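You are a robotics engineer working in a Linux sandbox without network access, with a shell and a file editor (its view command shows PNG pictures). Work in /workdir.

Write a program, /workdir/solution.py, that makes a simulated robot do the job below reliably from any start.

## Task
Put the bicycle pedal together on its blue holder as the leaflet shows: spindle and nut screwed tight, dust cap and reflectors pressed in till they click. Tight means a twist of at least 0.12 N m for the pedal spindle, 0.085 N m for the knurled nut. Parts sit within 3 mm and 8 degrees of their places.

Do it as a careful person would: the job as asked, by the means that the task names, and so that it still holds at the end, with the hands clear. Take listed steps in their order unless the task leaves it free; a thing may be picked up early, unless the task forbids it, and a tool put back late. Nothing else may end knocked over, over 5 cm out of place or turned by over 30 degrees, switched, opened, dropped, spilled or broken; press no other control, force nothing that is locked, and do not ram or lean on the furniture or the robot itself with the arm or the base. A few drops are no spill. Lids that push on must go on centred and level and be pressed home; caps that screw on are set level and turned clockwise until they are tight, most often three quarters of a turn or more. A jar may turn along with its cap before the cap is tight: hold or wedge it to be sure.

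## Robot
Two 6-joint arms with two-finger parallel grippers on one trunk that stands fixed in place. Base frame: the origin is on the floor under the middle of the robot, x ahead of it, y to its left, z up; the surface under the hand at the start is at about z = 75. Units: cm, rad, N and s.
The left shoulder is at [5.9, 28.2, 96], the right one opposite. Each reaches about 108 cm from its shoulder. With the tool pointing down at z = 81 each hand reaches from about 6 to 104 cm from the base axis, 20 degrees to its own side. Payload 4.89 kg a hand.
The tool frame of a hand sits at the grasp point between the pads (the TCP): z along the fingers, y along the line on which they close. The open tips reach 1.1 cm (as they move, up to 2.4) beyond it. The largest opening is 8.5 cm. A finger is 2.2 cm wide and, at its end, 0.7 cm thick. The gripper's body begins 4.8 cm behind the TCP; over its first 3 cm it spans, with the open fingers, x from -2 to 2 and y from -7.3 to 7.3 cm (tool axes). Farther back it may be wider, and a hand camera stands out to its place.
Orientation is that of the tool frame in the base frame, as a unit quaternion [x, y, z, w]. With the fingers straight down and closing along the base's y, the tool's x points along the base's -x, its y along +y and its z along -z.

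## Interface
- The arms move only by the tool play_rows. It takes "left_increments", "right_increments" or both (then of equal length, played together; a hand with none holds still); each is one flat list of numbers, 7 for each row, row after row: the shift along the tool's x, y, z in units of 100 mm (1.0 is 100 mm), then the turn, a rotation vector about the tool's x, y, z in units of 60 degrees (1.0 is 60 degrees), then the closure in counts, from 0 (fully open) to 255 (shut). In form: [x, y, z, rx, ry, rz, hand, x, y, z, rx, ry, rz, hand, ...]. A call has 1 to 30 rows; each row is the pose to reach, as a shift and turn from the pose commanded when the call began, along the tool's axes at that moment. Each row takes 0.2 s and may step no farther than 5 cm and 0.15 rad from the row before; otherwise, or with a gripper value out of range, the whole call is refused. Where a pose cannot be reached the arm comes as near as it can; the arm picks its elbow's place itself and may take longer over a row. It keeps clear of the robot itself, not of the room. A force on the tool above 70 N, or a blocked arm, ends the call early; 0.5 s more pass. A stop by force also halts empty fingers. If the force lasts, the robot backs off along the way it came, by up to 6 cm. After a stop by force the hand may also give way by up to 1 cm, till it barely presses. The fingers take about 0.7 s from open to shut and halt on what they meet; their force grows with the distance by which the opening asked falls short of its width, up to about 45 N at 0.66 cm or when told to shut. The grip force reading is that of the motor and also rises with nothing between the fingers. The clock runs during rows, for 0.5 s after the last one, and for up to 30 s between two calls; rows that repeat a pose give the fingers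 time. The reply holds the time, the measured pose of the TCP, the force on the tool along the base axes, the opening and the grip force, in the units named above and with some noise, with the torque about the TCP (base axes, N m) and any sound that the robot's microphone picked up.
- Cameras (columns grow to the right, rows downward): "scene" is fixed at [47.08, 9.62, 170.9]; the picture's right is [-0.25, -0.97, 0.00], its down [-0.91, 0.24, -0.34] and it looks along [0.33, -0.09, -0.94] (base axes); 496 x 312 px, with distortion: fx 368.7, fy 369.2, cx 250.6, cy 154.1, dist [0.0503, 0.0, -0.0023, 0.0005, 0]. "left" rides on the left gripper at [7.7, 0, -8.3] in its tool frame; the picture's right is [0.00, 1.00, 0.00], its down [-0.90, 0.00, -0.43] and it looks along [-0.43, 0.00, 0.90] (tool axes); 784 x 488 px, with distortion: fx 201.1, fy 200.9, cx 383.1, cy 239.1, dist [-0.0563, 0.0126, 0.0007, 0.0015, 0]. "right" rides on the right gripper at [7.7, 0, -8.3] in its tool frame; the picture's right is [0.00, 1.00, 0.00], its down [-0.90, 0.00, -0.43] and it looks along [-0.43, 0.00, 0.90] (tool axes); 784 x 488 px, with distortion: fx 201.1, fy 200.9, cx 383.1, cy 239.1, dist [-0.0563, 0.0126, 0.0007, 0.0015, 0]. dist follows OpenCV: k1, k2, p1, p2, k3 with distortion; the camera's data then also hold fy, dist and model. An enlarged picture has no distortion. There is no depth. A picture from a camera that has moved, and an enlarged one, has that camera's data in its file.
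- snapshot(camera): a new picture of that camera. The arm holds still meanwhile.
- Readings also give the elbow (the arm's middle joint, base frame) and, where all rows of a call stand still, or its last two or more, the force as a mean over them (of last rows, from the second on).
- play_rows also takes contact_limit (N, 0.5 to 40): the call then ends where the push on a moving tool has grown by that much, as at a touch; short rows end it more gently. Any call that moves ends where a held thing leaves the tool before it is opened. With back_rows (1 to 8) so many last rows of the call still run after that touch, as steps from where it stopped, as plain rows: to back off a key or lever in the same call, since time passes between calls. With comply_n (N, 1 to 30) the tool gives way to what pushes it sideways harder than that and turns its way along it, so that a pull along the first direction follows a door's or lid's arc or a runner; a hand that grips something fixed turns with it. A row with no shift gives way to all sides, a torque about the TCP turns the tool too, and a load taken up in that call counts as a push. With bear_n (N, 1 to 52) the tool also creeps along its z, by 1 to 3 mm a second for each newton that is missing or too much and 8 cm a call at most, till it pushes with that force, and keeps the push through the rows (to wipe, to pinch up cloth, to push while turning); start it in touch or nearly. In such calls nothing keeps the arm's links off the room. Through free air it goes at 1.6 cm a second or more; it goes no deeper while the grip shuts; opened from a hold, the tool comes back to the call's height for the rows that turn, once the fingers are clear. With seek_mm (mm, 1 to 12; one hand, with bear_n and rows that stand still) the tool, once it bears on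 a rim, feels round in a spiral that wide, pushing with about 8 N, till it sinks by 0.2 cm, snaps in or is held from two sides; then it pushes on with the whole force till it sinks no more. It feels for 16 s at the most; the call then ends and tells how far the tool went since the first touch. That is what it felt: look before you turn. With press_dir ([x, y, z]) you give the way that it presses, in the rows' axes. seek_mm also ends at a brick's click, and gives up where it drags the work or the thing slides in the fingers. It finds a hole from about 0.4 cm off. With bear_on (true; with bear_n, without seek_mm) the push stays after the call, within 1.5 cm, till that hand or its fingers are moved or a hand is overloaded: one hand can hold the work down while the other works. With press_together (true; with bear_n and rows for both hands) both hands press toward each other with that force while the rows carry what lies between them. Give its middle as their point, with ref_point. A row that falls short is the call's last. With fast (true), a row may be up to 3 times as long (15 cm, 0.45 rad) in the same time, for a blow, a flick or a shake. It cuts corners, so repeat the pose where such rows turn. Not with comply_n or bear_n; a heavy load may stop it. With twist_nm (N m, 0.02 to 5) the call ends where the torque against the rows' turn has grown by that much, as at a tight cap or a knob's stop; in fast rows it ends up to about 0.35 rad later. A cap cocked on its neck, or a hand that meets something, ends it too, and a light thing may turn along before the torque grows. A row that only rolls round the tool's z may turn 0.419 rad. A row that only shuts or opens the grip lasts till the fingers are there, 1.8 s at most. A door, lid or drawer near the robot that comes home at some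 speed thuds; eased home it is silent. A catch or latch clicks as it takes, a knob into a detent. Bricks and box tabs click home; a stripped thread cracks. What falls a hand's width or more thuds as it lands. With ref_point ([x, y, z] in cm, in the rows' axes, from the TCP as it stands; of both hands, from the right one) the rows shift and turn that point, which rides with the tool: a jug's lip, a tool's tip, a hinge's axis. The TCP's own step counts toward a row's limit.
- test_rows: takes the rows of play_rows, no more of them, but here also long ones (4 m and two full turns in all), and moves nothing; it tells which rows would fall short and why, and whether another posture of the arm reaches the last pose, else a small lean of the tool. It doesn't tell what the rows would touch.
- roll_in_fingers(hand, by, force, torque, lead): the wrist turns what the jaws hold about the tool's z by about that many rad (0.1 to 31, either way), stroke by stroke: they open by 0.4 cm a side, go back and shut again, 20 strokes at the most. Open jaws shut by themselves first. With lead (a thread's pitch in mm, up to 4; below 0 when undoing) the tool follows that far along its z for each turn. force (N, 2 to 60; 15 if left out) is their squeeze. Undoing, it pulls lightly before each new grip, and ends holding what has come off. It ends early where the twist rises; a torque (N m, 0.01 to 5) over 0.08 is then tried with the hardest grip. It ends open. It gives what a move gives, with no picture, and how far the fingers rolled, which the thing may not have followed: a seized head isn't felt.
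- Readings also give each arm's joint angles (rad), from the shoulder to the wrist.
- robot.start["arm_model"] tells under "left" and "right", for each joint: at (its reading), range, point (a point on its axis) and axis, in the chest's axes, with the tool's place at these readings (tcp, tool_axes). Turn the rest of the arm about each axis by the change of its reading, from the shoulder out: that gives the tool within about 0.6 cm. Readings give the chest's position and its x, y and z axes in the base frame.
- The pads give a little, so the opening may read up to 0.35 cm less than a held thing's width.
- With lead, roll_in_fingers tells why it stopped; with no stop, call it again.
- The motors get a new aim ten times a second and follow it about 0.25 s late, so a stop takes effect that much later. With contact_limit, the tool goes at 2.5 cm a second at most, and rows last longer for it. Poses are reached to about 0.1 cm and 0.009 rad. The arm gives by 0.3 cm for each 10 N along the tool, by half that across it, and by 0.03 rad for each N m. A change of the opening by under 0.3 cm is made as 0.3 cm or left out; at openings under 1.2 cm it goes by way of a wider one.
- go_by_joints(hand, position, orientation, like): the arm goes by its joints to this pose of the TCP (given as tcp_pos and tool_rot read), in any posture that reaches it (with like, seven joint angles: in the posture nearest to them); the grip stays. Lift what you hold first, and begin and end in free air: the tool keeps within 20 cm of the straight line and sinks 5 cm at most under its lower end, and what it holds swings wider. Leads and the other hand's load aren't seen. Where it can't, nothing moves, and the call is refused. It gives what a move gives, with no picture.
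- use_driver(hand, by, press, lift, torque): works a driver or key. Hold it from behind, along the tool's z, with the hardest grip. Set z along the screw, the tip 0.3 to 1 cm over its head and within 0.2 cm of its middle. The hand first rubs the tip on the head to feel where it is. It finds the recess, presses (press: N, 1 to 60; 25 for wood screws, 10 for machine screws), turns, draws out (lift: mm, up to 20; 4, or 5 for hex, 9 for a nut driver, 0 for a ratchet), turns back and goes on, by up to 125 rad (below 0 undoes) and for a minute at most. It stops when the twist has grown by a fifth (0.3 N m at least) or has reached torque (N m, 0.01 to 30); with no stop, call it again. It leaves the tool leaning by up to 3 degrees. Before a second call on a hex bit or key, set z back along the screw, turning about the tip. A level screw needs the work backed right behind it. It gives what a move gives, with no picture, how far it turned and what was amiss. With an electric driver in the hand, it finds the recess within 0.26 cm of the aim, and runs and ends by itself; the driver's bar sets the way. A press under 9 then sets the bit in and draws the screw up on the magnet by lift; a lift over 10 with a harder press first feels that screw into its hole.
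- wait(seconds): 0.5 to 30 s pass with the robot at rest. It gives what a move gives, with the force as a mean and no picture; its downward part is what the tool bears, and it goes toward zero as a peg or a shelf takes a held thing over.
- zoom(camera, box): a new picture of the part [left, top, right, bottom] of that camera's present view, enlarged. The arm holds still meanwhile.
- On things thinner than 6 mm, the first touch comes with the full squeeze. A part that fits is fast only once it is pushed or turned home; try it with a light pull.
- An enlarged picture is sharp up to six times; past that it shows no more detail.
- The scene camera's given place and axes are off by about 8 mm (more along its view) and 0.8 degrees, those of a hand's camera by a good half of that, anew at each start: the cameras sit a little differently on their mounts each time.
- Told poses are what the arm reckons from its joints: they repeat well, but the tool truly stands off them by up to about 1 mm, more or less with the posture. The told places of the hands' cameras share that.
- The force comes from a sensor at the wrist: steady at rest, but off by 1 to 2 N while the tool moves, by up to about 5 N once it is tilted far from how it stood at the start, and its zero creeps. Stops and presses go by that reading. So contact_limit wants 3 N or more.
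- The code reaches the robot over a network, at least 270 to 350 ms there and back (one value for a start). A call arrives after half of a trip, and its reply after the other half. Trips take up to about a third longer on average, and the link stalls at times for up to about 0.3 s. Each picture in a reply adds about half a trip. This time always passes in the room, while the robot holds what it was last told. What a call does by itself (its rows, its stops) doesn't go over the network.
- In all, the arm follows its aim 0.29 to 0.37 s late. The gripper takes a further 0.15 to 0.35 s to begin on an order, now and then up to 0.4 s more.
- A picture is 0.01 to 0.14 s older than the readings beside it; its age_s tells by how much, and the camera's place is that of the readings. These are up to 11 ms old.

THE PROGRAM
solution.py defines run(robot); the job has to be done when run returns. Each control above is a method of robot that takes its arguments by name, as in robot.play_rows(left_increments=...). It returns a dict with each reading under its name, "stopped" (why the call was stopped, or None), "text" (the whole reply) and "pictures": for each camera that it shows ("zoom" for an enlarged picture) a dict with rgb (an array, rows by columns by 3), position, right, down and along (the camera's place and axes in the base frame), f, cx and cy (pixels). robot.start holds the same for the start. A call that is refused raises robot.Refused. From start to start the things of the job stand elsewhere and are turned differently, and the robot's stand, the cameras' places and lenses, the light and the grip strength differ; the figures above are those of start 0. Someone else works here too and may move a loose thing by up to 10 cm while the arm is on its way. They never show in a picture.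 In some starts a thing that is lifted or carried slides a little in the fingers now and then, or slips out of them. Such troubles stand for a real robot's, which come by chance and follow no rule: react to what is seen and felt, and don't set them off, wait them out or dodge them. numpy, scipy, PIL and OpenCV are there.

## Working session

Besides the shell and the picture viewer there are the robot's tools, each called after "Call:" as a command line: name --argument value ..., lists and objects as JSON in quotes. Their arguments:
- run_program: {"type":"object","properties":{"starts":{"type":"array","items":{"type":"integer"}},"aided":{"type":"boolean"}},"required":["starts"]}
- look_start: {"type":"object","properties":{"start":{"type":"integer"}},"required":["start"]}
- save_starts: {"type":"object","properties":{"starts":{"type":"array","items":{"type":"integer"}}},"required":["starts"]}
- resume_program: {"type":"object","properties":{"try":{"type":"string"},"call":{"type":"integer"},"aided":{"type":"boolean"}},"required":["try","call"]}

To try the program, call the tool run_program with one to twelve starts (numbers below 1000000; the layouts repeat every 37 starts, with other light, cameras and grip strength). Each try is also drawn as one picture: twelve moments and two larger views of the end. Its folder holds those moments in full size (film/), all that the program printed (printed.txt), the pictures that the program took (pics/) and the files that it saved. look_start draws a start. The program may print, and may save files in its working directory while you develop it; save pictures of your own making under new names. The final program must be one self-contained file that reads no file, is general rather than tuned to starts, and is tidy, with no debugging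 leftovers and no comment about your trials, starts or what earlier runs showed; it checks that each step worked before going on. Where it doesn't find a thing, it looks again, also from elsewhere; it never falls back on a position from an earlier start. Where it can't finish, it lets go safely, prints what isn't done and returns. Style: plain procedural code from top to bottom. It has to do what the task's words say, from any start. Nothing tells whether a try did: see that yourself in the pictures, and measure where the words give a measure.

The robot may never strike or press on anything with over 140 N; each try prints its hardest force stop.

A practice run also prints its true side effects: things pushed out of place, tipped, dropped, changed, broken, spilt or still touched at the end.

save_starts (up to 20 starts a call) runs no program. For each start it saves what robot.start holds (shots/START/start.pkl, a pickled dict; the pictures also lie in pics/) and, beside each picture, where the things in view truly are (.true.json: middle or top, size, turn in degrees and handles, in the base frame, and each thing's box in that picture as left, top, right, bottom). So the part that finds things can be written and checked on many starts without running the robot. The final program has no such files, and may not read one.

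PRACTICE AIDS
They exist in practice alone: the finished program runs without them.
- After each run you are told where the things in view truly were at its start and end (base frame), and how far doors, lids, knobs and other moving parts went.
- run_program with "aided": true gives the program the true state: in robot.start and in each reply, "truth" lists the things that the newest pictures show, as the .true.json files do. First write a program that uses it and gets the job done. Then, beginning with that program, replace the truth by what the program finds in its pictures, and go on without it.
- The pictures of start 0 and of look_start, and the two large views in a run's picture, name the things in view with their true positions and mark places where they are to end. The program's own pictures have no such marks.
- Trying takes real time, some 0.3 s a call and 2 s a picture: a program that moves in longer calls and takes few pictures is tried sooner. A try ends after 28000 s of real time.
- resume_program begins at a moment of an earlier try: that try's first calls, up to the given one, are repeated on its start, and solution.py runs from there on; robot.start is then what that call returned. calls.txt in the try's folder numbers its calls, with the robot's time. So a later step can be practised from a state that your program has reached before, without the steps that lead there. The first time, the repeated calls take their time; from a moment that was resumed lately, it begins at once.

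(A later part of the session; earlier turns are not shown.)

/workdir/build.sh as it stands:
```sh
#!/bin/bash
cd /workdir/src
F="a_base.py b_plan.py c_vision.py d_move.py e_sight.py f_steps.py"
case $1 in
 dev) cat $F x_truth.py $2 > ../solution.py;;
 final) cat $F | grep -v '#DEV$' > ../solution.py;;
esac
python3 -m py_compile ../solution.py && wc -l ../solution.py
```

```bash
cd /workdir; ls; ls src; wc -l src/*.py; cat src/build.sh
```

```text
__pycache__
build.sh
dev
dims.py
mont.py
off.py
pics
pk.py
ref021.pkl
runs
shots
solution.py
src
start0
t1.py
t10.py
t11.py
t12.py
t2.py
t3.py
t4.py
t5.py
t6.py
t7.py
t8.py
t9.py
tab.py
vw.py
a_base.py
b_plan.py
c_vision.py
d_move.py
e_sight.py
f_steps.py
x_truth.py
z_drops.py
z_survey.py
  219 src/a_base.py
  245 src/b_plan.py
  360 src/c_vision.py
   51 src/d_move.py
  198 src/e_sight.py
  424 src/f_steps.py
   66 src/x_truth.py
   35 src/z_drops.py
    1 src/z_survey.py
 1599 totalcat: src/build.sh: No such file or directory
```

```bash
cd /workdir/src; cat a_base.py b_plan.py
```

```text
"""Puts the bicycle pedal together on its blue holder. Units: cm, N, N m and degrees."""
import cv2
import numpy as np
from scipy.ndimage import map_coordinates
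from scipy.optimize import least_squares
from scipy.spatial.transform import Rotation


# ---------------------------------------------------------------- the kit

def prism(corners, z0, z1, colour):
    return {'corners': np.array(corners, float), 'z': (z0, z1), 'colour': colour}


def block(x0, x1, y0, y1, z0, z1, colour):
    (x0, x1), (y0, y1) = sorted((x0, x1)), sorted((y0, y1))
    return prism([(x0, y0), (x1, y0), (x1, y1), (x0, y1)], z0, z1, colour)


def polygon(radius, sides):
    angles = np.arange(sides) * 2 * np.pi / sides
    return radius * np.c_[np.cos(angles), np.sin(angles)]


def tube(radius, bore, z0, z1, colour):
    return dict(prism(polygon(radius, 16), z0, z1, colour), radius=radius, bore=bore)


def blunt(piece):
    """A piece whose own edges are of no use in pictures."""
    return dict(piece, blunt=True)


def body_shape():
    shape = [tube(1.385, 1.0, 0, 6.1, 'black')]
    for s in (-1, 1):
        shape += [block(1.2 * s, 3.8 * s, -0.775, 0.775, 0.39, 1.19, 'black'),
                  block(1.2 * s, 3.8 * s, -0.775, 0.775, 4.91, 5.72, 'black'),
                  block(3.8 * s, 4.1 * s, -1.14, 1.14, 0.3, 5.78, 'steel'),
                  block(4.1 * s, 4.92 * s, 0.87, 1.14, 0.3, 4.81, 'steel'),
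                  block(4.1 * s, 4.92 * s, -1.14, -0.87, 0.3, 4.81, 'steel'),
                  block(4.1 * s, 4.92 * s, -0.87, 0.87, 0.3, 0.8, 'steel')]
    return shape


# Each shape stands on the origin of its own frame, with z up.
SHAPE = {
    'holder': [blunt(block(-3.97, 3.97, -5.47, 5.47, 0, 1.88, 'blue')), block(-3.97, 3.97, -5.47, 5.47, 1.88, 1.93, 'blue'),
               blunt(tube(1.7, 0.65, 1.9, 3.58, 'blue')), tube(1.705, 0, 3.58, 3.6, 'steel')],
    'spindle': [blunt(tube(0.7, 0, 0, 1.2, 'steel')), prism(polygon(1.13, 6), 1.19, 2.37, 'black'),
                tube(0.6, 0, 2.38, 3.4, 'steel'), tube(0.395, 0, 3.41, 9.2, 'steel'),
                tube(0.385, 0, 9.21, 10.22, 'grey'), tube(0.305, 0, 10.23, 10.45, 'grey')],
    'seal': [tube(1.129, 0.66, 0.01, 0.38, 'red')],
    'large bearing': [blunt(tube(1.1, 0.62, 0, 0.78, 'steel')), tube(0.991, 0.76, 0.79, 0.8, 'blue')],
    'sleeve': [tube(0.682, 0.43, 0.03, 4.96, 'yellow')],
    'body': body_shape(),
    'small bearing': [blunt(tube(0.9, 0.42, 0, 0.78, 'steel')), tube(0.786, 0.563, 0.79, 0.8, 'yellow')],
    'nut': [blunt(tube(0.82, 0.42, 0, 0.85, 'steel')), tube(0.81, 0.426, 0.86, 0.87, 'grey')],
    'cap': [tube(1.28, 0, 0, 1.71, 'black'), tube(1.09, 0, 1.72, 1.97, 'black')],
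    'reflector': [block(-0.29, 0.29, -0.8, 0.8, 0, 1.35, 'orange'), block(-0.29, 0.29, -0.8, 0.8, 1.35, 4.98, 'orange')],
}
# The pegs and blocks that hold some parts clear of the board, in those parts' frames.
STAND = {
    'spindle': [block(-2, 2, -2, 2, -0.6, 1.18, 'steel')],
    'seal': [tube(0.85, 0, -1.0, -0.01, 'steel'), tube(0.58, 0, 0, 0.5, 'steel')],
    'large bearing': [tube(0.85, 0, -0.8, -0.01, 'steel'), tube(0.52, 0, 0, 0.7, 'steel')],
    'small bearing': [tube(0.62, 0, -0.8, -0.01, 'steel'), tube(0.33, 0, 0, 0.7, 'steel')],
    'nut': [tube(0.62, 0, -0.6, -0.01, 'steel'), tube(0.33, 0, 0, 0.6, 'steel')],
    'reflector': [block(-1.1, 1.1, -2.5, 2.5, -0.4, 1.34, 'steel')],
}
WIDTH = {'spindle': 0.8, 'seal': 2.3, 'large bearing': 2.2, 'sleeve': 1.4, 'body': 2.8,
         'small bearing': 1.8, 'nut': 1.7, 'cap': 2.6, 'reflector': 0.6}
# Height of each part's foot above the holder's foot once it is home.
SEAT = {'spindle': 2.4, 'seal': 4.8, 'large bearing': 5.2, 'sleeve': 6.0, 'body': 5.3,
        'small bearing': 10.95, 'nut': 11.85, 'cap': 11.4, 'reflector': 6.1}
BOSS_TOP, SPINDLE_TOP, SLOT_OUT, PITCH = 3.6, 12.9, 4.45, 0.125
# The board's half length, half width and thickness, and how far behind its middle the leaflet stands.
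TABLE, BOARD, LEAFLET = 75.0, np.array([16.5, 41.0, 1.2]), 18.5
UP = np.array([0.0, 0.0, 1.0])

S = {}


class Trouble(Exception):
    """The job cannot go on."""


def kind(name):
    return name.rstrip(' 12')


def height(name):
    return max(piece['z'][1] for piece in SHAPE[kind(name)])


def spin(degrees, axis=UP):
    return Rotation.from_rotvec(np.radians(degrees) * np.asarray(axis, float)).as_matrix()


def heading(vector):
    return np.degrees(np.arctan2(vector[1], vector[0]))


def wrap(degrees, period=360):
    return (degrees + period / 2) % period - period / 2


def corners_of(piece):
    return np.array([[x, y, z] for x, y in piece['corners'] for z in piece['z']])


# ---------------------------------------------------------------- moving the arms

SIDE = {'left': 1, 'right': -1}


def call(control, **arguments):
    reply = getattr(S['robot'], control)(**arguments)
    if 'left_tcp_pos' in reply:
        S['reply'] = reply
    log_call(control, arguments, reply)  #DEV
    return reply


def tool_axes(az, tilt):
    """Fingers down, leaning by tilt towards the heading az; they close along a level line."""
    a, t = np.radians(az), np.radians(tilt)
    ca, sa, ct, st = np.cos(a), np.sin(a), np.cos(t), np.sin(t)
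    return np.array([[-ca * ct, -sa, ca * st], [-sa * ct, ca, sa * st], [-st, 0, -ct]])


def pose(hand):
    reply = S['reply']
    return np.array(reply[hand + '_tcp_pos'], float), Rotation.from_quat(reply[hand + '_tool_rot']).as_matrix()


def angles(hand):
    R = pose(hand)[1]
    return wrap(heading(R[:, 1]) - 90), np.degrees(np.arctan2(-R[2, 0], -R[2, 2]))


def opening(hand):
    return S['reply'][hand + '_grip_width']


def play(hand, rows, **options):
    """Plays rows of (shift in cm, rotation vector in rad), both in the tool's axes."""
    closure = float(np.clip(255 * (1 - S['gap'][hand] / 8.5), 0, 255))
    flat = [float(v) for shift, turn in rows for v in (*np.divide(shift, 10), *np.multiply(turn, 3 / np.pi), closure)]
    return call('play_rows', **{hand + '_increments': flat}, **options)


def jaws(hand, gap, rows=1):
    S['gap'][hand] = gap
    return play(hand, [(np.zeros(3), np.zeros(3))] * rows)


def go(hand, point, az, tilt, spot=(0, 0, 0), step=4.0, **options):
    """Takes a spot of the tool along a straight line to a point; True if nothing stopped it."""
    while True:
        p0, R0 = pose(hand)
        az0, tilt0 = angles(hand)
        start = p0 + R0 @ spot
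        way = np.asarray(point) - start
        swing = np.hypot(az - az0, tilt - tilt0)
        count = int(max(1, np.ceil((np.linalg.norm(way) + np.radians(swing) * np.linalg.norm(spot)) / step),
                        np.ceil(swing / 7)))
        askew = Rotation.from_matrix(tool_axes(az0, tilt0).T @ R0).as_rotvec()
        count = max(count, int(np.ceil(np.linalg.norm(askew) / 0.02)))
        rows = []
        for share in np.arange(1, min(count, 24) + 1) / count:
            R = tool_axes(az0 + share * (az - az0), tilt0 + share * (tilt - tilt0))
            R = R @ Rotation.from_rotvec((1 - share) * askew).as_matrix()
            rows.append((R0.T @ (start + share * way - R @ spot - p0), Rotation.from_matrix(R0.T @ R).as_rotvec()))
        reply = play(hand, rows, **options)
        if S['held'] is None and 'left the tool' in (reply['stopped'] or ''):
            continue
        if reply['stopped'] or 'out of reach' in reply['text']:
            return False
        if count <= 24:
            return True


def shift(hand, way, step=3.0, **options):
    """Shifts the tool without turning it; True if nothing stopped it."""
    way = pose(hand)[1].T @ way
    count = int(np.clip(np.ceil(np.linalg.norm(way) / step), 1, 30))
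    return not play(hand, [(way * i / count, np.zeros(3)) for i in range(1, count + 1)], **options)['stopped']


def rise(hand, z):
    """Straight up to z. After a push the arm first has to unbend, so this may take two goes."""
    for _ in range(3):
        if z - pose(hand)[0][2] > 0.3:
            shift(hand, UP * (z - pose(hand)[0][2]))


def bear(hand, force, rows=8, **options):
    down = [float(v) for v in pose(hand)[1].T @ -UP]
    return play(hand, [(np.zeros(3), np.zeros(3))] * rows, bear_n=force, press_dir=down, **options)


def turn(hand, centre, degrees, lead=0.0, rest=0, step=20, **options):
    """Turns the tool about the upright line through centre; it rises by lead for each turn to the left."""
    p, R = pose(hand)
    axis = R.T @ UP
    count = int(np.ceil(abs(degrees) / (step if axis[2] < -0.9999 else min(step, 8))))
    rows = [(axis * lead * a / 360, axis * np.radians(a)) for a in np.arange(1, count + 1) * degrees / count]
    if 'bear_n' in options:
        options['press_dir'] = [float(v) for v in -axis]
    point = [float(v) for v in R.T @ ([centre[0], centre[1], p[2]] - p)]
    return play(hand, (rows + rows[-1:] * rest)[:30], ref_point=point, **options)


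def twist_on(hand, centre):
    """The twist that the hand feels about the upright line through centre."""
    arm = (pose(hand)[0] - centre) / 100
    force = S['reply'][hand + '_force']
    return S['reply'][hand + '_moment'][2] + arm[0] * force[1] - arm[1] * force[0]


# ---------------------------------------------------------------- reach and room

CELL = 0.25
AZIMUTHS = np.arange(-150, 151, 10.0)
TILTS = (0, 3, 6, 10, 15, 20, 25, 30, 35, 40, 45, 50, 55, 60)


def slack(hand, p, R):
    """How much further the arm could stretch in this pose; below 0 it is out of reach."""
    wrist = p - 24.2 * R[:, 2] - [6, 42 * SIDE[hand], 96]
    swing = np.arctan2(wrist[1], wrist[0]) + SIDE[hand] * np.arcsin(13.4 / max(np.hypot(*wrist[:2]), 14))
    across = np.array([-np.sin(swing), np.cos(swing), 0])
    link = np.cross(R[:, 2], across)
    if np.linalg.norm(link) < 0.4:
        return -9.0
    link /= np.linalg.norm(link)
    if abs(np.arctan2(link @ R[:, 1], -link @ R[:, 0])) > 2.95:
        return -9.0
    wrist -= 10 * link
    return 80.8 - np.linalg.norm(wrist - across * (wrist @ across))


def tip_reach(gap):
    """How far the fingertips reach beyond the TCP at this opening."""
    return np.sqrt(5.7 ** 2 - (gap / 2 - 0.6) ** 2) - 3.3


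def gripper_shape(gap):
    y, tip = gap / 2, tip_reach(gap)
    shape = [block(-2, 2, -3.8, 3.8, -7.8, -4.8, 'robot'), block(-3.8, 3.8, -3.8, 3.8, -18, -7.8, 'robot'),
             block(-5.4, -3.2, -1.6, 1.6, -12.3, -8.2, 'robot')]
    for s in (-1, 1):
        shape += [block(-1.1, 1.1, y * s, (y + 0.72) * s, tip - 3.75, tip, 'robot'),
                  block(-0.9, 0.9, (y + 0.7) * s, (y + 1.3) * s, tip - 4.7, tip - 0.65, 'robot'),
                  block(-1.8, 1.8, y * s, min(y + 3.6, 7.3) * s, tip - 6.2, tip - 4.3, 'robot'),
                  block(-1.8, 1.8, y * s, min(y + 4.9, 7.3) * s, -5.5, tip - 6.2, 'robot'),
                  block(-2, 2, 3 * s, 7.2 * s, -10, -5.5, 'robot')]
    return shape + [block(3.8, 10, -1.6, 1.6, -12, -8.2, 'robot')]


def gripper_points(gap):
    """Points all over the gripper and its camera, in the tool's frame."""
    key = round(gap, 1)
    if key not in S['hulls']:
        points = []
        for piece in gripper_shape(key):
            low, high = corners_of(piece).min(0), corners_of(piece).max(0)
            spacing = 0.5 if high[2] > 0 else 1.0
            ticks = [np.linspace(a, b, int(np.ceil((b - a) / spacing)) + 1) for a, b in zip(low, high)]
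            grid = np.stack(np.meshgrid(*ticks), -1).reshape(-1, 3)
            points.append(grid[((grid == low) | (grid == high)).any(1)])
        S['hulls'][key] = np.vstack(points)
    return S['hulls'][key]


def carrier(name):
    """The frame in which a fitted part keeps its place: the reflectors turn with the body."""
    return (S['holder'][0], placed('body')[1]) if kind(name) == 'reflector' else S['holder']


def placed(name):
    """Where a part is that has been fitted on the holder."""
    p, Q = carrier(name)
    offset, axes = S['fitted'][name]
    return p + Q @ offset, Q @ axes


def stand_of(name, p, Q):
    """The peg or block that a loose part rests on, if it does."""
    raised = Q[2, 2] > 0.9 and p[2] > S['holder'][0][2] + 0.22
    return [blunt(piece) for piece in STAND.get(kind(name), []) if raised]


def scenery(without=()):
    """Everything known on the board, as (shape, place, axes)."""
    things = S['fixtures'] + ([(SHAPE['holder'], *S['holder'])] if S['holder'] else [])
    things += [(SHAPE[kind(n)], *placed(n)) for n in S['fitted'] if n not in without]
    return things + [(SHAPE[kind(n)] + stand_of(n, *where), *where) for n, where in S['loose'].items() if n not in without]


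def relief(without=()):
    """Height maps of the board and what stands on it, widened by a narrow and by a roomy margin."""
    p, Q = S['holder']
    origin = p[:2] - [45, 70]
    cells = np.stack(np.meshgrid(np.arange(0, 90, CELL), np.arange(0, 140, CELL)), -1) + origin
    local = (cells - p[:2]) @ Q[:2, :2]
    heights = np.where((np.abs(local) < BOARD[:2]).all(-1), p[2], p[2] - BOARD[2])
    leaflet = np.minimum(p[2] + 2.2 * (local[..., 0] - LEAFLET), p[2] + 27)
    heights = np.maximum(heights, leaflet).astype(np.float32)
    for shape, place, axes in scenery(without):
        for piece in shape:
            corners = corners_of(piece) @ axes.T + place
            mask = np.zeros(heights.shape, np.uint8)
            cv2.fillConvexPoly(mask, cv2.convexHull(np.rint((corners[:, :2] - origin) / CELL).astype(np.int32)), 1)
            heights[mask > 0] = np.maximum(heights[mask > 0], corners[:, 2].max())
    discs = [cv2.getStructuringElement(cv2.MORPH_ELLIPSE, (n, n)) for n in (3, 9)]
    return origin, [cv2.dilate(heights, disc) for disc in discs]


def crowding(land, p, R, gap):
    """0 where the gripper can come straight down to this pose with room to spare, more if it is tight."""
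    origin, (narrow, roomy) = land
    points = gripper_points(gap) @ R.T + p
    column, row = np.clip(np.rint((points[:, :2] - origin) / CELL).astype(int), 0, np.array(narrow.shape[::-1]) - 1).T
    if (points[:, 2] - narrow[row, column]).min() < 0.1:
        return np.inf
    upper = gripper_points(gap)[:, 2] < -1.5
    return 12.0 * ((points[:, 2] - roomy[row, column] - 0.8 * upper).min() < 0.1)


def top_of_all(without=()):
    return max((corners_of(piece) @ Q[2] + p[2]).max() for shape, p, Q in scenery(without) for piece in shape)


def travel_height(R, hanging=0.0, without=()):
    """TCP height at which the gripper and what hangs from it pass over everything."""
    return top_of_all(without) + 1.2 + max(hanging, -(gripper_points(3.0) @ R[2]).min())


def pose_cost(hand, land, p, R, gap, z_high):
    """What it costs to come down from z_high to this pose; infinite if that cannot be done."""
    spare = min(slack(hand, p, R), slack(hand, np.r_[p[:2], max(z_high, p[2])], R) + 0.3)
    if spare < 0:
        return np.inf
    return 4 * max(0.0, 1.2 - spare) + crowding(land, p, R, gap)


def best_stance(point, spot, gap, tilts, azimuths=AZIMUTHS, without=(), hands=SIDE):
    """The hand and lean with which a spot of the tool is best brought to a point."""
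    land, best = relief(without), (np.inf,)
    for tilt in tilts:
        z_high = travel_height(tool_axes(0, tilt))
        for hand in hands:
            for az in azimuths:
                cost = abs(tilt - tilts[0]) + 0.02 * abs(az) + 2 * (hand != S['busy'])
                if cost < best[0]:
                    R = tool_axes(az, tilt)
                    cost += pose_cost(hand, land, point - R @ spot(tilt), R, gap, z_high)
                    best = min(best, (cost, hand, az, tilt), key=lambda option: option[0])
    return best[1:] if np.isfinite(best[0]) else None


# For each part: the height of the grasp above its foot, that point's place along the fingers,
# and the least lean with which the spindle's tip stays clear of the palm.
GRASP = {'spindle': (9.0, 0.9, 0), 'seal': (0.2, 1.9, 25), 'large bearing': (0.4, 1.9, 20), 'sleeve': (4.0, 1.2, 0),
         'body': (5.1, 1.4, 0), 'small bearing': (0.45, 2.0, 0), 'nut': (0.6, 2.0, 0), 'cap': (1.25, 1.8, 0),
         'reflector': (4.3, 1.8, 0)}
# Height of the foot at which the hand lets a part go, where that is above its seat.
LET_GO = {'spindle': 3.1, 'small bearing': 12.0, 'nut': 12.5, 'reflector': 7.8}


def goal_of(name):
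    """Where a part belongs."""
    p, Q = S['holder']
    if kind(name) != 'reflector':
        return p + UP * SEAT[name], Q @ spin(90)
    hub, Q = placed('body')
    return np.r_[hub[:2], p[2] + SEAT['reflector']] + Q[:, 0] * SLOT_OUT * S['slots'][0], Q


def arrival(hand, name, foot, axes, gap, land):
    """The best way, as (cost, az, tilt), to set a part on its place, given how it sits in the tool's frame."""
    tilt = np.degrees(np.arctan2(-axes[0, 2], -axes[2, 2]))
    if tilt < GRASP[kind(name)][2] - 4:
        return np.inf, 0, 0
    p, Q = goal_of(name)
    p[2] = S['holder'][0][2] + LET_GO.get(kind(name), SEAT[kind(name)])
    level = tool_axes(0, tilt)
    z_high = travel_height(level, -(level @ foot)[2], [name])
    ends = {} if kind(name) == 'reflector' else dict.fromkeys(AZIMUTHS, 15 * (name == 'body'))
    if kind(name) in ('body', 'reflector'):
        ends.update(dict.fromkeys(wrap(heading(Q[:, 0]) - heading(level @ axes[:, 0]) + np.array([0, 180])), 0))
    costs = {}
    for az, extra in ends.items():
        R = tool_axes(az, tilt)
        costs[az] = pose_cost(hand, land, p - R @ foot, R, gap, z_high) + 0.02 * abs(az) + extra if abs(az) <= 150 else np.inf
    if name in ('spindle', 'large bearing', 'small bearing', 'nut'):
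        costs = {az: max(costs.get(az - a, np.inf) for a in range(0, 61, 10)) for az in costs}
    az = min(costs, key=costs.get)
    return costs[az], az, tilt


def tower_relief(name):
    """The height maps for fitting a part; what it is threaded onto or slid into is left out."""
    close = {'nut': ['spindle', 'small bearing'], 'cap': ['spindle', 'nut'], 'small bearing': ['spindle'],
             'reflector': ['body']}
    return relief([name, *close.get(kind(name), S['fitted'])])


def grasps(name):
    """Ways to take a part, as (cost, az, tilt, point on the part, spot of the tool, open gap)."""
    p, Q = S['loose'][name]
    up, along, least_tilt = GRASP[kind(name)]
    if kind(name) == 'body':
        ways = [(0.2 * abs(a), heading(Q[:, 0]) + a + b) for a in range(-30, 31, 10) for b in (0, 180)]
    elif kind(name) == 'reflector':
        ways = [(0, heading(Q[:, 1]) + b) for b in (0, 180)]
    else:
        ways = [(0, az) for az in AZIMUTHS]
    return sorted(((cost + extra + tilt + 0.02 * abs(wrap(az)), wrap(az), tilt, p + Q[:, 2] * up, np.array([0, 0, along]),
                    WIDTH[kind(name)] + spare)
                   for tilt in TILTS if tilt >= least_tilt for cost, az in ways if abs(wrap(az)) <= 150
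                   for extra, spare in ((0, 1.2), (8, 0.6))), key=lambda grasp: grasp[0])


def plan_carry(name):
    """Chooses the hand and the grasp with which a part can be taken and brought to its place."""
    p, Q = S['loose'][name]
    here, there = relief([name]), tower_relief(name)
    best, arrivals = (np.inf, None), {}
    for cost, az, tilt, point, spot, gap in grasps(name):
        if cost >= best[0]:
            break
        R = tool_axes(az, tilt)
        tcp = point - R @ spot
        z_high = travel_height(R, tcp[2] - p[2], [name])
        for hand in SIDE:
            total = cost + 2 * (hand != S['busy']) + pose_cost(hand, here, tcp, R, gap, z_high)
            if total < best[0]:
                key = hand, tilt, gap, az if kind(name) in ('body', 'reflector') else 0
                if key not in arrivals:
                    arrivals[key] = arrival(hand, name, R.T @ (p - tcp), R.T @ Q, gap, there)[0]
                if total + arrivals[key] < best[0]:
                    best = total + arrivals[key], (hand, az, tilt, Q.T @ (point - p), spot, gap)
    return best[1]


def plan_strokes(point, spot, gap, tilts, without):
    """The hand, the lean and the widest sweep of headings for turning something about an upright line."""
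    land, best = relief(without), (-np.inf, None)
    for hand in SIDE:
        for tilt in tilts:
            run = []
            for az in AZIMUTHS:
                R = tool_axes(az, tilt)
                p = point - R @ spot(tilt)
                free = np.isfinite(pose_cost(hand, land, p, R, gap, p[2] + 2))
                run = run + [az] if free else []
                if len(run) > 3:
                    worth = min(len(run), 25) - 0.2 * tilt + 2 * (hand == S['busy'])
                    if worth > best[0]:
                        best = worth, (hand, tilt, run[-1], run[max(0, len(run) - 25)])
    return best[1]
```

```bash
cd /workdir/src; cat c_vision.py d_move.py
```

```text
# ---------------------------------------------------------------- pictures

LENS = np.array([7.69, 0, -8.365])
LENS_AXES = np.array([[0, 1, 0], [-0.9026, 0, -0.4305], [-0.4305, 0, 0.9026]]).T
CHANNEL = {'blue': 0, 'red': 1, 'yellow': 2, 'orange': 2, 'black': 3, 'grey': 4, 'steel': 5, 'robot': 6}


def look(hand, point, radius):
    """An enlarged picture of what lies within a radius of a point."""
    p, R = pose(hand)
    x, y, depth = (point - p - R @ LENS) @ R @ LENS_AXES
    x, y = x / depth, y / depth
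    square = min(x * x + y * y, 4.0)
    f = 201 * (1 - 0.0563 * square + 0.0126 * square ** 2)
    half = np.array([392, 244]) / np.clip(244 * depth / (201 * radius * np.hypot(1, y)), 1, 6)
    middle = np.clip([383 + f * x, 239 + f * y], half, [784, 488] - half)
    picture = call('zoom', camera=hand, box=[int(round(v)) for v in (*(middle - half), *(middle + half))])
    keep(hand, picture['pictures']['zoom'])  #DEV
    return view_of(hand, picture['pictures']['zoom'])


def view_of(hand, picture):
    """A picture with its camera, the gripper in it, and maps of how blue, red, yellow, dark and cool it is."""
    if hand not in S['tint']:
        wood = np.median(picture['rgb'].reshape(-1, 3), axis=0) + 1
        S['tint'][hand] = np.clip([1.07, 1, 0.87] / (wood / wood[1]), 0.88, 1.12)
    rgb = cv2.GaussianBlur((picture['rgb'] * S['tint'][hand]).astype(np.float32), (0, 0), 0.8)
    r, g, b = rgb[..., 0], rgb[..., 1], rgb[..., 2]
    cool = (b - r) / (b + r + 12)
    hues = [(cool - 0.06) / 0.3, ((r - g) / (r + g + 12) - 0.2) / 0.3, (-cool - 0.22) / 0.28]
    maps = np.dstack([np.clip(m, 0, 1) for m in hues] + [-np.log(rgb.max(-1) + 12) / 0.55, np.minimum(cool, 0.15) / 0.12])
    return {'hand': hand, 'rgb': rgb, 'maps': maps, 'f': picture['f'], 'middle': np.array([picture['cx'], picture['cy']]),
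            'told': (np.array(picture['position']), np.array([picture[k] for k in ('right', 'down', 'along')]).T),
            'gripper': (gripper_shape(max(opening(hand), 0))[:-1], *pose(hand))}


def camera_of(view, mount=None):
    mount = S['mount'][view['hand']] if mount is None else mount
    eye, axes = view['told']
    return eye + axes @ mount[:3], axes @ Rotation.from_rotvec(mount[3:]).as_matrix()


def project(view, points, mount=None):
    eye, axes = camera_of(view, mount)
    q = (points - eye) @ axes
    return view['f'] * q[..., :2] / np.maximum(q[..., 2:], 0.5) + view['middle']


def pixel_size(view, point):
    eye, axes = camera_of(view)
    return (point - eye) @ axes[:, 2] / view['f']


def inside(view, pixels, border=0):
    return ((pixels >= border) & (pixels < np.array(view['rgb'].shape[1::-1]) - 1 - border)).all(-1)


# ---------------------------------------------------------------- what a shape should look like

def circle_span(radius, origin, rays):
    a, b = (rays[:, :2] ** 2).sum(1) + 1e-12, rays[:, :2] @ origin[:2]
    square = b * b - a * (origin[:2] @ origin[:2] - radius ** 2)
    root = np.sqrt(np.maximum(square, 0))
    return np.where(square > 0, (-b - root) / a, np.inf), np.where(square > 0, (-b + root) / a, -np.inf)


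def hit_distance(piece, origin, rays):
    """How far each ray goes till it meets the piece."""
    low, high = (np.array(piece['z'])[:, None] - origin[2]) / (rays[:, 2] + 1e-12)
    near, far = np.minimum(low, high), np.maximum(low, high)
    if 'radius' in piece:
        enter, leave = circle_span(piece['radius'], origin, rays)
        near, far = np.maximum(near, enter), np.minimum(far, leave)
        enter, leave = circle_span(piece['bore'], origin, rays)
        near = np.where((enter < near) & (near < leave), leave, near)
    else:
        corners = piece['corners']
        outward = (np.roll(corners, -1, 0) - corners)[:, ::-1] * [1, -1]
        slope = rays[:, :2] @ outward.T + 1e-12
        crossing = ((corners - origin[:2]) * outward).sum(1) / slope
        near = np.maximum(near, np.where(slope < 0, crossing, -np.inf).max(1))
        far = np.minimum(far, np.where(slope > 0, crossing, np.inf).min(1))
    return np.where((0 < near) & (near < far), near, np.inf)


def edge_points(piece, eye, spacing):
    """Points along the edges of a piece, and along its outline as seen from the eye, with their directions."""
    z0, z1 = piece['z']
    lines, parts = [], []
    if 'radius' in piece:
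        for radius in (piece['radius'], piece['bore']):
            around = polygon(1, max(12, int(2 * np.pi * radius / spacing)))
            for z in (z0, z1) if radius else ():
                parts.append(np.c_[radius * around, np.full(len(around), z), -around[:, 1], around[:, 0], 0 * around[:, 0]])
        if np.hypot(*eye[:2]) > piece['radius']:
            for side in (-1, 1):
                a = np.arctan2(eye[1], eye[0]) + side * np.arccos(piece['radius'] / np.hypot(*eye[:2]))
                lines.append([[piece['radius'] * np.cos(a), piece['radius'] * np.sin(a), z] for z in (z0, z1)])
    else:
        for a, b in zip(piece['corners'], np.roll(piece['corners'], -1, 0)):
            lines += [[[*a, z0], [*a, z1]], [[*a, z0], [*b, z0]], [[*a, z1], [*b, z1]]]
    for a, b in np.array(lines):
        length = np.linalg.norm(b - a)
        count = int(round(length / spacing))
        shares = (np.arange(count) + 0.5) / max(count, 1)
        parts.append(np.c_[a + np.outer(shares, b - a), np.tile((b - a) / length, (count, 1))])
    return np.vstack(parts)


def outline(view, things, others, spacing):
    """The visible edges of some things: points, normals in the picture, and the contrast expected at each."""
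    eye, axes = camera_of(view)
    points, ways = [], []
    for shape, p, Q in things:
        local = np.vstack([edge_points(piece, (eye - p) @ Q, spacing) for piece in shape if 'blunt' not in piece])
        points.append(local[:, :3] @ Q.T + p)
        ways.append(local[:, 3:] @ Q.T)
    points, ways = np.vstack(points), np.vstack(ways)
    pixels = project(view, points)
    normals = (project(view, points + 0.01 * ways) - pixels)[:, ::-1] * [1, -1]
    normals /= np.linalg.norm(normals, axis=1, keepdims=True) + 1e-12
    probes = np.vstack([pixels, pixels - normals, pixels + normals])
    rays = np.c_[(probes - view['middle']) / view['f'], np.ones(len(probes))] @ axes.T
    depth, channel = np.full(len(rays), np.inf), np.full(len(rays), CHANNEL['steel'])
    for shape, p, Q in things + others:
        for piece in shape:
            distance = hit_distance(piece, (eye - p) @ Q, rays @ Q)
            channel[distance < depth] = CHANNEL[piece['colour']]
            depth = np.minimum(depth, distance)
    seen = inside(view, pixels, 4) & (depth[:len(points)] > (points - eye) @ axes[:, 2] - 0.03)
    _, before, after = channel.reshape(3, -1)
    sign = np.sign(after - before)
    channel = np.where(sign == 0, CHANNEL['black'], np.minimum(before, after))
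    weight = np.where(sign == 0, np.array([0, 0.15, 0.15, 0.15, 0.3, 0.5, 0])[before], 1.0)
    seen &= (weight > 0) & ((channel < CHANNEL['black']) | (np.maximum(before, after) < CHANNEL['robot']))
    return {'points': points[seen], 'normals': normals[seen], 'channel': channel[seen], 'sign': sign[seen],
            'weight': weight[seen]}


def blurred(view, blur):
    blur = max(1, int(round(blur)))
    if blur not in view:
        view[blur] = cv2.GaussianBlur(view['maps'], (0, 0), 0.6 * blur) if blur > 1 else view['maps']
    return view[blur], blur


def contrast(view, edges, pixels, blur):
    """How well the picture shows the expected contrast across each edge point at these pixels, from -1 to 1."""
    maps, blur = blurred(view, blur)
    sides = []
    for side in (-1, 1):
        spots = np.rint(pixels + side * (blur + 0.5) * edges['normals']).astype(int)
        sides.append(maps[np.clip(spots[..., 1], 0, maps.shape[0] - 1), np.clip(spots[..., 0], 0, maps.shape[1] - 1),
                          edges['channel']])
    step = sides[0] - sides[1]
    return np.clip(np.where(edges['sign'] == 0, np.abs(step), step * edges['sign']), -1, 1)


def agreement(view, edges, points, blur):
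    """The mean contrast along the edges, were they at these points."""
    return contrast(view, edges, project(view, points), blur) @ edges['weight'] / (edges['weight'].sum() + 3)


def matches(view, edges, reach):
    """For each edge point the pixel on its normal where the picture's edge lies, and how clear that is."""
    pixels = project(view, edges['points'])
    offsets = np.arange(-reach - 1.5, reach + 1.6, 0.5)
    spots = pixels + offsets[:, None, None] * edges['normals']
    values = map_coordinates(view['maps'], [spots[..., 1], spots[..., 0], np.broadcast_to(edges['channel'], spots.shape[:2])],
                             order=1, mode='nearest')
    step = values[:-6] - values[6:]
    step = np.where(edges['sign'] == 0, np.abs(step), step * edges['sign'])
    offsets = offsets[3:-3, None]
    peak = (step * (1 - 0.5 * (offsets / reach) ** 2)).argmax(0)
    near = np.maximum(step, 0) ** 3 * (np.abs(offsets - offsets[peak, 0]) <= 1.5)
    shift_by = (near * offsets).sum(0) / (near.sum(0) + 1e-9)
    clear = np.clip(2 * step[peak, np.arange(len(peak))] - 0.1, 0, 1) * edges['weight']
    return pixels + shift_by[:, None] * edges['normals'], clear


# ---------------------------------------------------------------- fitting shapes to pictures

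def displace(points, pivot, frame, change):
    """Points moved by changes of (x, y, z in cm; turns about x, y, z in degrees) in a frame through a pivot."""
    change = np.atleast_2d(change)
    turns = Rotation.from_rotvec(np.radians(change[:, 3:]) @ frame.T).as_matrix()
    return (points - pivot) @ turns.transpose(0, 2, 1) + (pivot + change[:, :3] @ frame.T)[:, None]


def fit(view, things, others, pivot, leeway, frame=np.eye(3)):
    """Moves things, as one and within a leeway, till their edges lie on the picture's.

    Gives their new places and a score from 0 (not there) to about 1.
    """
    leeway = np.array(leeway, float)
    free = leeway > 0
    pixel = pixel_size(view, pivot)
    size = max(np.linalg.norm(corners_of(piece) @ Q.T + p - pivot, axis=1).max() for shape, p, Q in things for piece in shape)
    unit = np.r_[np.full(3, pixel), np.full(3, np.degrees(pixel / size))]

    def apply(change):
        origin_and_axes = [displace(np.vstack([p, p + Q.T]), pivot, frame, change)[0] for _, p, Q in things]
        return [(thing[0], rows[0], (rows[1:] - rows[0]).T) for thing, rows in zip(things, origin_and_axes)]

    span = leeway / unit
    while span.max() > 3:
        blur = 2.0
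        while np.prod(2 * np.ceil(span / (1.5 * blur)) + 1) > 4000:
            blur *= 1.2
        edges = outline(view, things, others, max(0.04 * size, 6 * pixel))
        if len(edges['points']) < 12:
            return [thing[1:] for thing in things], 0.0
        ticks = [np.linspace(-s, s, 2 * int(np.ceil(s / (1.5 * blur))) + 1) for s in span]
        changes = np.stack(np.meshgrid(*ticks), -1).reshape(-1, 6) * unit
        scores = agreement(view, edges, displace(edges['points'], pivot, frame, changes), blur)
        best = changes[np.argmax(scores - 0.01 * ((changes[:, free] / leeway[free]) ** 2).sum(1))]
        things, pivot = apply(best), pivot + frame @ best[:3]
        span = np.minimum(span, 2.5 * blur) * (blur > 2)
    for reach in (4, 3, 2):
        edges = outline(view, things, others, max(0.015 * size, 4 * pixel))
        if len(edges['points']) < 12:
            return [thing[1:] for thing in things], 0.0
        targets, clear = matches(view, edges, reach)
        moved_to = project(view, displace(edges['points'], pivot, frame, np.vstack([np.zeros(6), np.diag(unit)[free]])))
        misses = ((targets - moved_to[0]) * edges['normals']).sum(1)
        slopes = ((moved_to[1:] - moved_to[0]) * edges['normals']).sum(2).T
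        amounts = np.zeros(free.sum())
        for _ in range(5):
            weights = clear / (1 + ((misses - slopes @ amounts) / (0.4 * reach)) ** 2)
            amounts = np.linalg.solve(slopes.T * weights @ slopes + 0.1 * np.eye(free.sum()), slopes.T * weights @ misses)
        change = amounts @ np.diag(unit)[free]
        things, pivot = apply(change), pivot + frame @ change[:3]
    edges = outline(view, things, others, max(0.015 * size, 4 * pixel))
    return [thing[1:] for thing in things], agreement(view, edges, edges['points'], max(1, 0.03 / pixel))


def calibrate(hand, views):
    """Finds how the hand's camera really sits, and where the holder is, from views of the holder."""
    for leeway in ((2.2, 2.2, 2.0, 0, 0, 6), (0.2, 0.2, 0.2, 0, 0, 1), (0.05, 0.05, 0, 0, 0, 0)):
        p, Q = S['holder']
        pairs = []
        for view in views:
            (where,), score = fit(view, [(SHAPE['holder'], p, Q)], [view['gripper']], p + UP * 2, leeway)
            if score > 0.4:
                edges = outline(view, [(SHAPE['holder'], *where)], [view['gripper']], 0.15)
                targets, clear = matches(view, edges, 2)
                local = (edges['points'] - where[0]) @ where[1]
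                pairs.append((view, local, targets, edges['normals'] * (clear * (1 + (local[:, 2] > 3)))[:, None]))
        if len(pairs) < 4:
            return False

        def misses(x):
            each = [((project(view, local @ spin(x[9]).T + x[6:9], x[:6]) - targets) * normals).sum(1)
                    for view, local, targets, normals in pairs]
            return np.concatenate(each + [3 * x[:3], 200 * x[3:6]])

        x = least_squares(misses, np.r_[S['mount'][hand], p, heading(Q[:, 0])], loss='soft_l1', x_scale='jac').x
        S['mount'][hand], S['holder'], S['board'][hand] = x[:6], (x[6:9], spin(x[9])), x[8]
    note('calibrated', hand, len(pairs), x[:3], np.degrees(x[3:6]), x[6:], round(np.std(misses(x)), 2))  #DEV
    return True


# ---------------------------------------------------------------- picking parts out of pictures

# For each thing: the colour that gives it away, the height on its axis at which that shows,
# and the score with which it is believed from afar.
MARK = {'holder': ('blue', 2.0, 0.45), 'seal': ('red', 0.3, 0.5), 'large bearing': ('blue', 0.8, 0.27),
        'reflector': ('orange', 3.0, 0.58), 'sleeve': ('yellow', 2.5, 0.5), 'small bearing': ('yellow', 0.8, 0.5),
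        'cap': ('black', 1.0, 0.6), 'spindle': ('black', 1.8, 0.42), 'body': ('black', 3.0, 0.38),
        'nut': ('grey', 0.9, 0.33)}
SYMMETRY = {'holder': 180, 'body': 180, 'reflector': 180, 'spindle': 60}


def stain(view, colour):
    """Where a picture has this colour, from 0 to 1."""
    blue, red, yellow, dark, cool = view['maps'].transpose(2, 0, 1)
    r, g, _ = view['rgb'].transpose(2, 0, 1)
    if colour == 'black':
        return np.clip(dark - np.percentile(dark, 30) - 1, 0, 1) * (g - r < 0.09 * (g + r + 12)) * (blue < 0.5)
    if colour == 'grey':
        around = cv2.medianBlur(np.clip(40 * cool + 160, 0, 255).astype(np.uint8), 71) / 40 - 4
        return np.clip(1.5 * (cool - around) - 0.3, 0, 1) * (dark < np.percentile(dark, 30) + 1.2) * (blue < 0.5)
    if colour == 'orange':
        return yellow * (red < 0.8) * np.clip(0.5 + 4 * red, 0, 1)
    return {'blue': blue, 'red': red * (red > 0.7), 'yellow': yellow * (red < 0.8) * np.clip(1 - 2 * red, 0.5, 1)}[colour]


def leads(view, name, middle, half):
    """The strongest patches of a thing's colour over a level field, where no known thing accounts for them."""
    colour, mark, _ = MARK[kind(name)]
    known = np.zeros(view['rgb'].shape[:2], np.uint8)
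    for shape, p, Q in scenery() + [view['gripper']]:
        for piece in shape:
            if CHANNEL[colour] in (CHANNEL[piece['colour']], CHANNEL['black'], CHANNEL['grey']):
                corners = project(view, corners_of(piece) @ Q.T + p)
                cv2.fillConvexPoly(known, cv2.convexHull(np.rint(corners).astype(np.int32)), 1)
    image = stain(view, colour) * (1 - cv2.dilate(known, np.ones((9, 9))))
    ticks = [np.arange(-h, h, CELL) for h in half[:2]]
    cells = np.stack(np.meshgrid(*ticks, [mark]), -1)[:, :, 0] @ middle[1].T + middle[0]
    strength = cv2.remap(image.astype(np.float32), project(view, cells).astype(np.float32), None, cv2.INTER_LINEAR)
    size = {'holder': 3.0, 'body': 1.2, 'sleeve': 0.8, 'reflector': 0.8}.get(kind(name), 0.55) / CELL
    strength = cv2.GaussianBlur(strength, (0, 0), size)
    peaks = (strength == cv2.dilate(strength, np.ones((int(4 * size) | 1,) * 2))) & (strength > 0.06)
    if S['holder']:
        peaks &= (cells - S['holder'][0]) @ S['holder'][1][:, 0] < LEAFLET
    peaks &= strength > 0.4 * (strength * peaks).max()
    return sorted(zip(strength[peaks], cells[peaks]), key=lambda lead: -lead[0])[:4]


def resting_ways(name, fallen):
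    """How a part may rest, as (axes, height of its origin, the turn after which it looks the same)."""
    k = kind(name)
    ways = [(np.eye(3), z, SYMMETRY.get(k, 0)) for z in ([0, -STAND[k][0]['z'][0]] if k in STAND else [0])]
    if not fallen:
        return ways
    if k == 'body':
        return ways + [(spin(90, (1, 0, 0)), 1.4, 360)]
    if k == 'spindle':
        return ways + [(spin(94.3, (0, 1, 0)) @ spin(30), 1.18, 360)]
    ways.append((spin(90, (0, 1, 0)), WIDTH[k] / 2, 180 if k in ('seal', 'sleeve', 'reflector') else 360))
    return ways + [(spin(180, (1, 0, 0)), height(k), 0)] * (k == 'cap')


def floor_under(hand, point):
    p, Q = S['holder']
    return S['board'][hand] - BOARD[2] * (np.abs((point - p) @ Q)[:2] > BOARD[:2] + 0.5).any()


def size_up(view, name, sighted, z, axes, reach, swing):
    """Fits a part that rests at a height with its mark in line with a sighted point; gives (score, place, axes)."""
    eye = camera_of(view)[0]
    mark = axes[:, 2] * MARK[kind(name)][1]
    pivot = eye + (sighted - eye) * (z + mark[2] - eye[2]) / (sighted[2] - eye[2])
    shape = SHAPE[kind(name)] + stand_of(name, pivot - mark, axes)
    ((p, Q),), score = fit(view, [(shape, pivot - mark, axes)], scenery() + [view['gripper']], pivot,
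                           (reach, reach, 0, 0, 0, swing))
    ends = project(view, np.array([p, p + Q[:, 2] * height(name)]))
    return score * (0.5 + 0.5 * inside(view, ends, 8).mean()), p, Q


def hunt(views, name, fallen=False, margin=0):
    """Looks for a part in some pictures of the board and a margin around it; True if it was found."""
    found = [(0.0, None, None)]
    for view in views:
        for strength, sighted in leads(view, name, S['holder'], BOARD + margin):
            floor = floor_under(view['hand'], sighted)
            for axes, z, period in resting_ways(name, fallen):
                for yaw in np.arange(0, max(period, 1), 30):
                    score, p, Q = size_up(view, name, sighted, floor + z, spin(yaw) @ axes, 3.0 if height(name) > 4 else 1.0,
                                          16 * (period > 0))
                    doubt = any(n == kind(name) and np.linalg.norm(p - q) < 1 for n, q in S['mistakes'])
                    bonus = 0.1 * bool(stand_of(name, p, Q)) * (-1 if name in S['last seen'] else 1)
                    found.append((score * (0.8 + 0.3 * strength + bonus - 0.3 * doubt), p, Q))
    score, p, Q = max(found, key=lambda option: option[0])
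    note_hunt(name, found)  #DEV
    if score > MARK[kind(name)][2]:
        S['loose'][name] = p, Q
    return name in S['loose']


# ---------------------------------------------------------------- getting about

def in_reach(hand, stops):
    """Whether the arm can follow straight lines through these (TCP, az, tilt)."""
    for (p0, az0, tilt0), (p1, az1, tilt1) in zip(stops, stops[1:]):
        for share in np.linspace(0.1, 0.9, 9):
            R = tool_axes(az0 + share * (az1 - az0), tilt0 + share * (tilt1 - tilt0))
            if slack(hand, p0 + share * (p1 - p0), R) < -0.3:
                return False
    return True


def travel(hand, tcp, az, tilt, hanging=0.0, without=()):
    """Goes up, across over everything and stays above tcp; True if it got there."""
    z_start = travel_height(pose(hand)[1], hanging, without)
    z_end = max(tcp[2], travel_height(tool_axes(az, tilt), hanging, without))
    rise(hand, z_start)
    start, end = (pose(hand)[0], *angles(hand)), (np.r_[tcp[:2], z_end], az, tilt)
    stops = [start, end]
    for inward in range(4, 30, 4):
        if in_reach(hand, stops):
            break
        stops = [start]
        for p, a, t in (start, end):
            out = (p - [6, 42 * SIDE[hand], 0]) * [1, 1, 0]
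            stops.append((p - inward * out / np.linalg.norm(out), a, t))
        stops.append(end)
    return all(go(hand, *stop) for stop in stops[1:])


def park(hand):
    if np.linalg.norm(pose(hand)[0][:2] - [45, 48 * SIDE[hand]]) > 3:
        travel(hand, np.array([45, 48 * SIDE[hand], 100]), 0, 10)


def take_over(hand):
    """Only one hand at a time works over the board."""
    park('left' if hand == 'right' else 'right')
    S['busy'] = hand


def stand_over(hand, point, az, tilt, spot, gap, above):
    """Brings a spot of the empty tool to a little above a point."""
    take_over(hand)
    rise(hand, travel_height(pose(hand)[1]))
    S['gap'][hand] = gap
    point = point + UP * above
    return (travel(hand, point - tool_axes(az, tilt) @ spot, az, tilt)
            and go(hand, point, az, tilt, spot, step=2.5))
```

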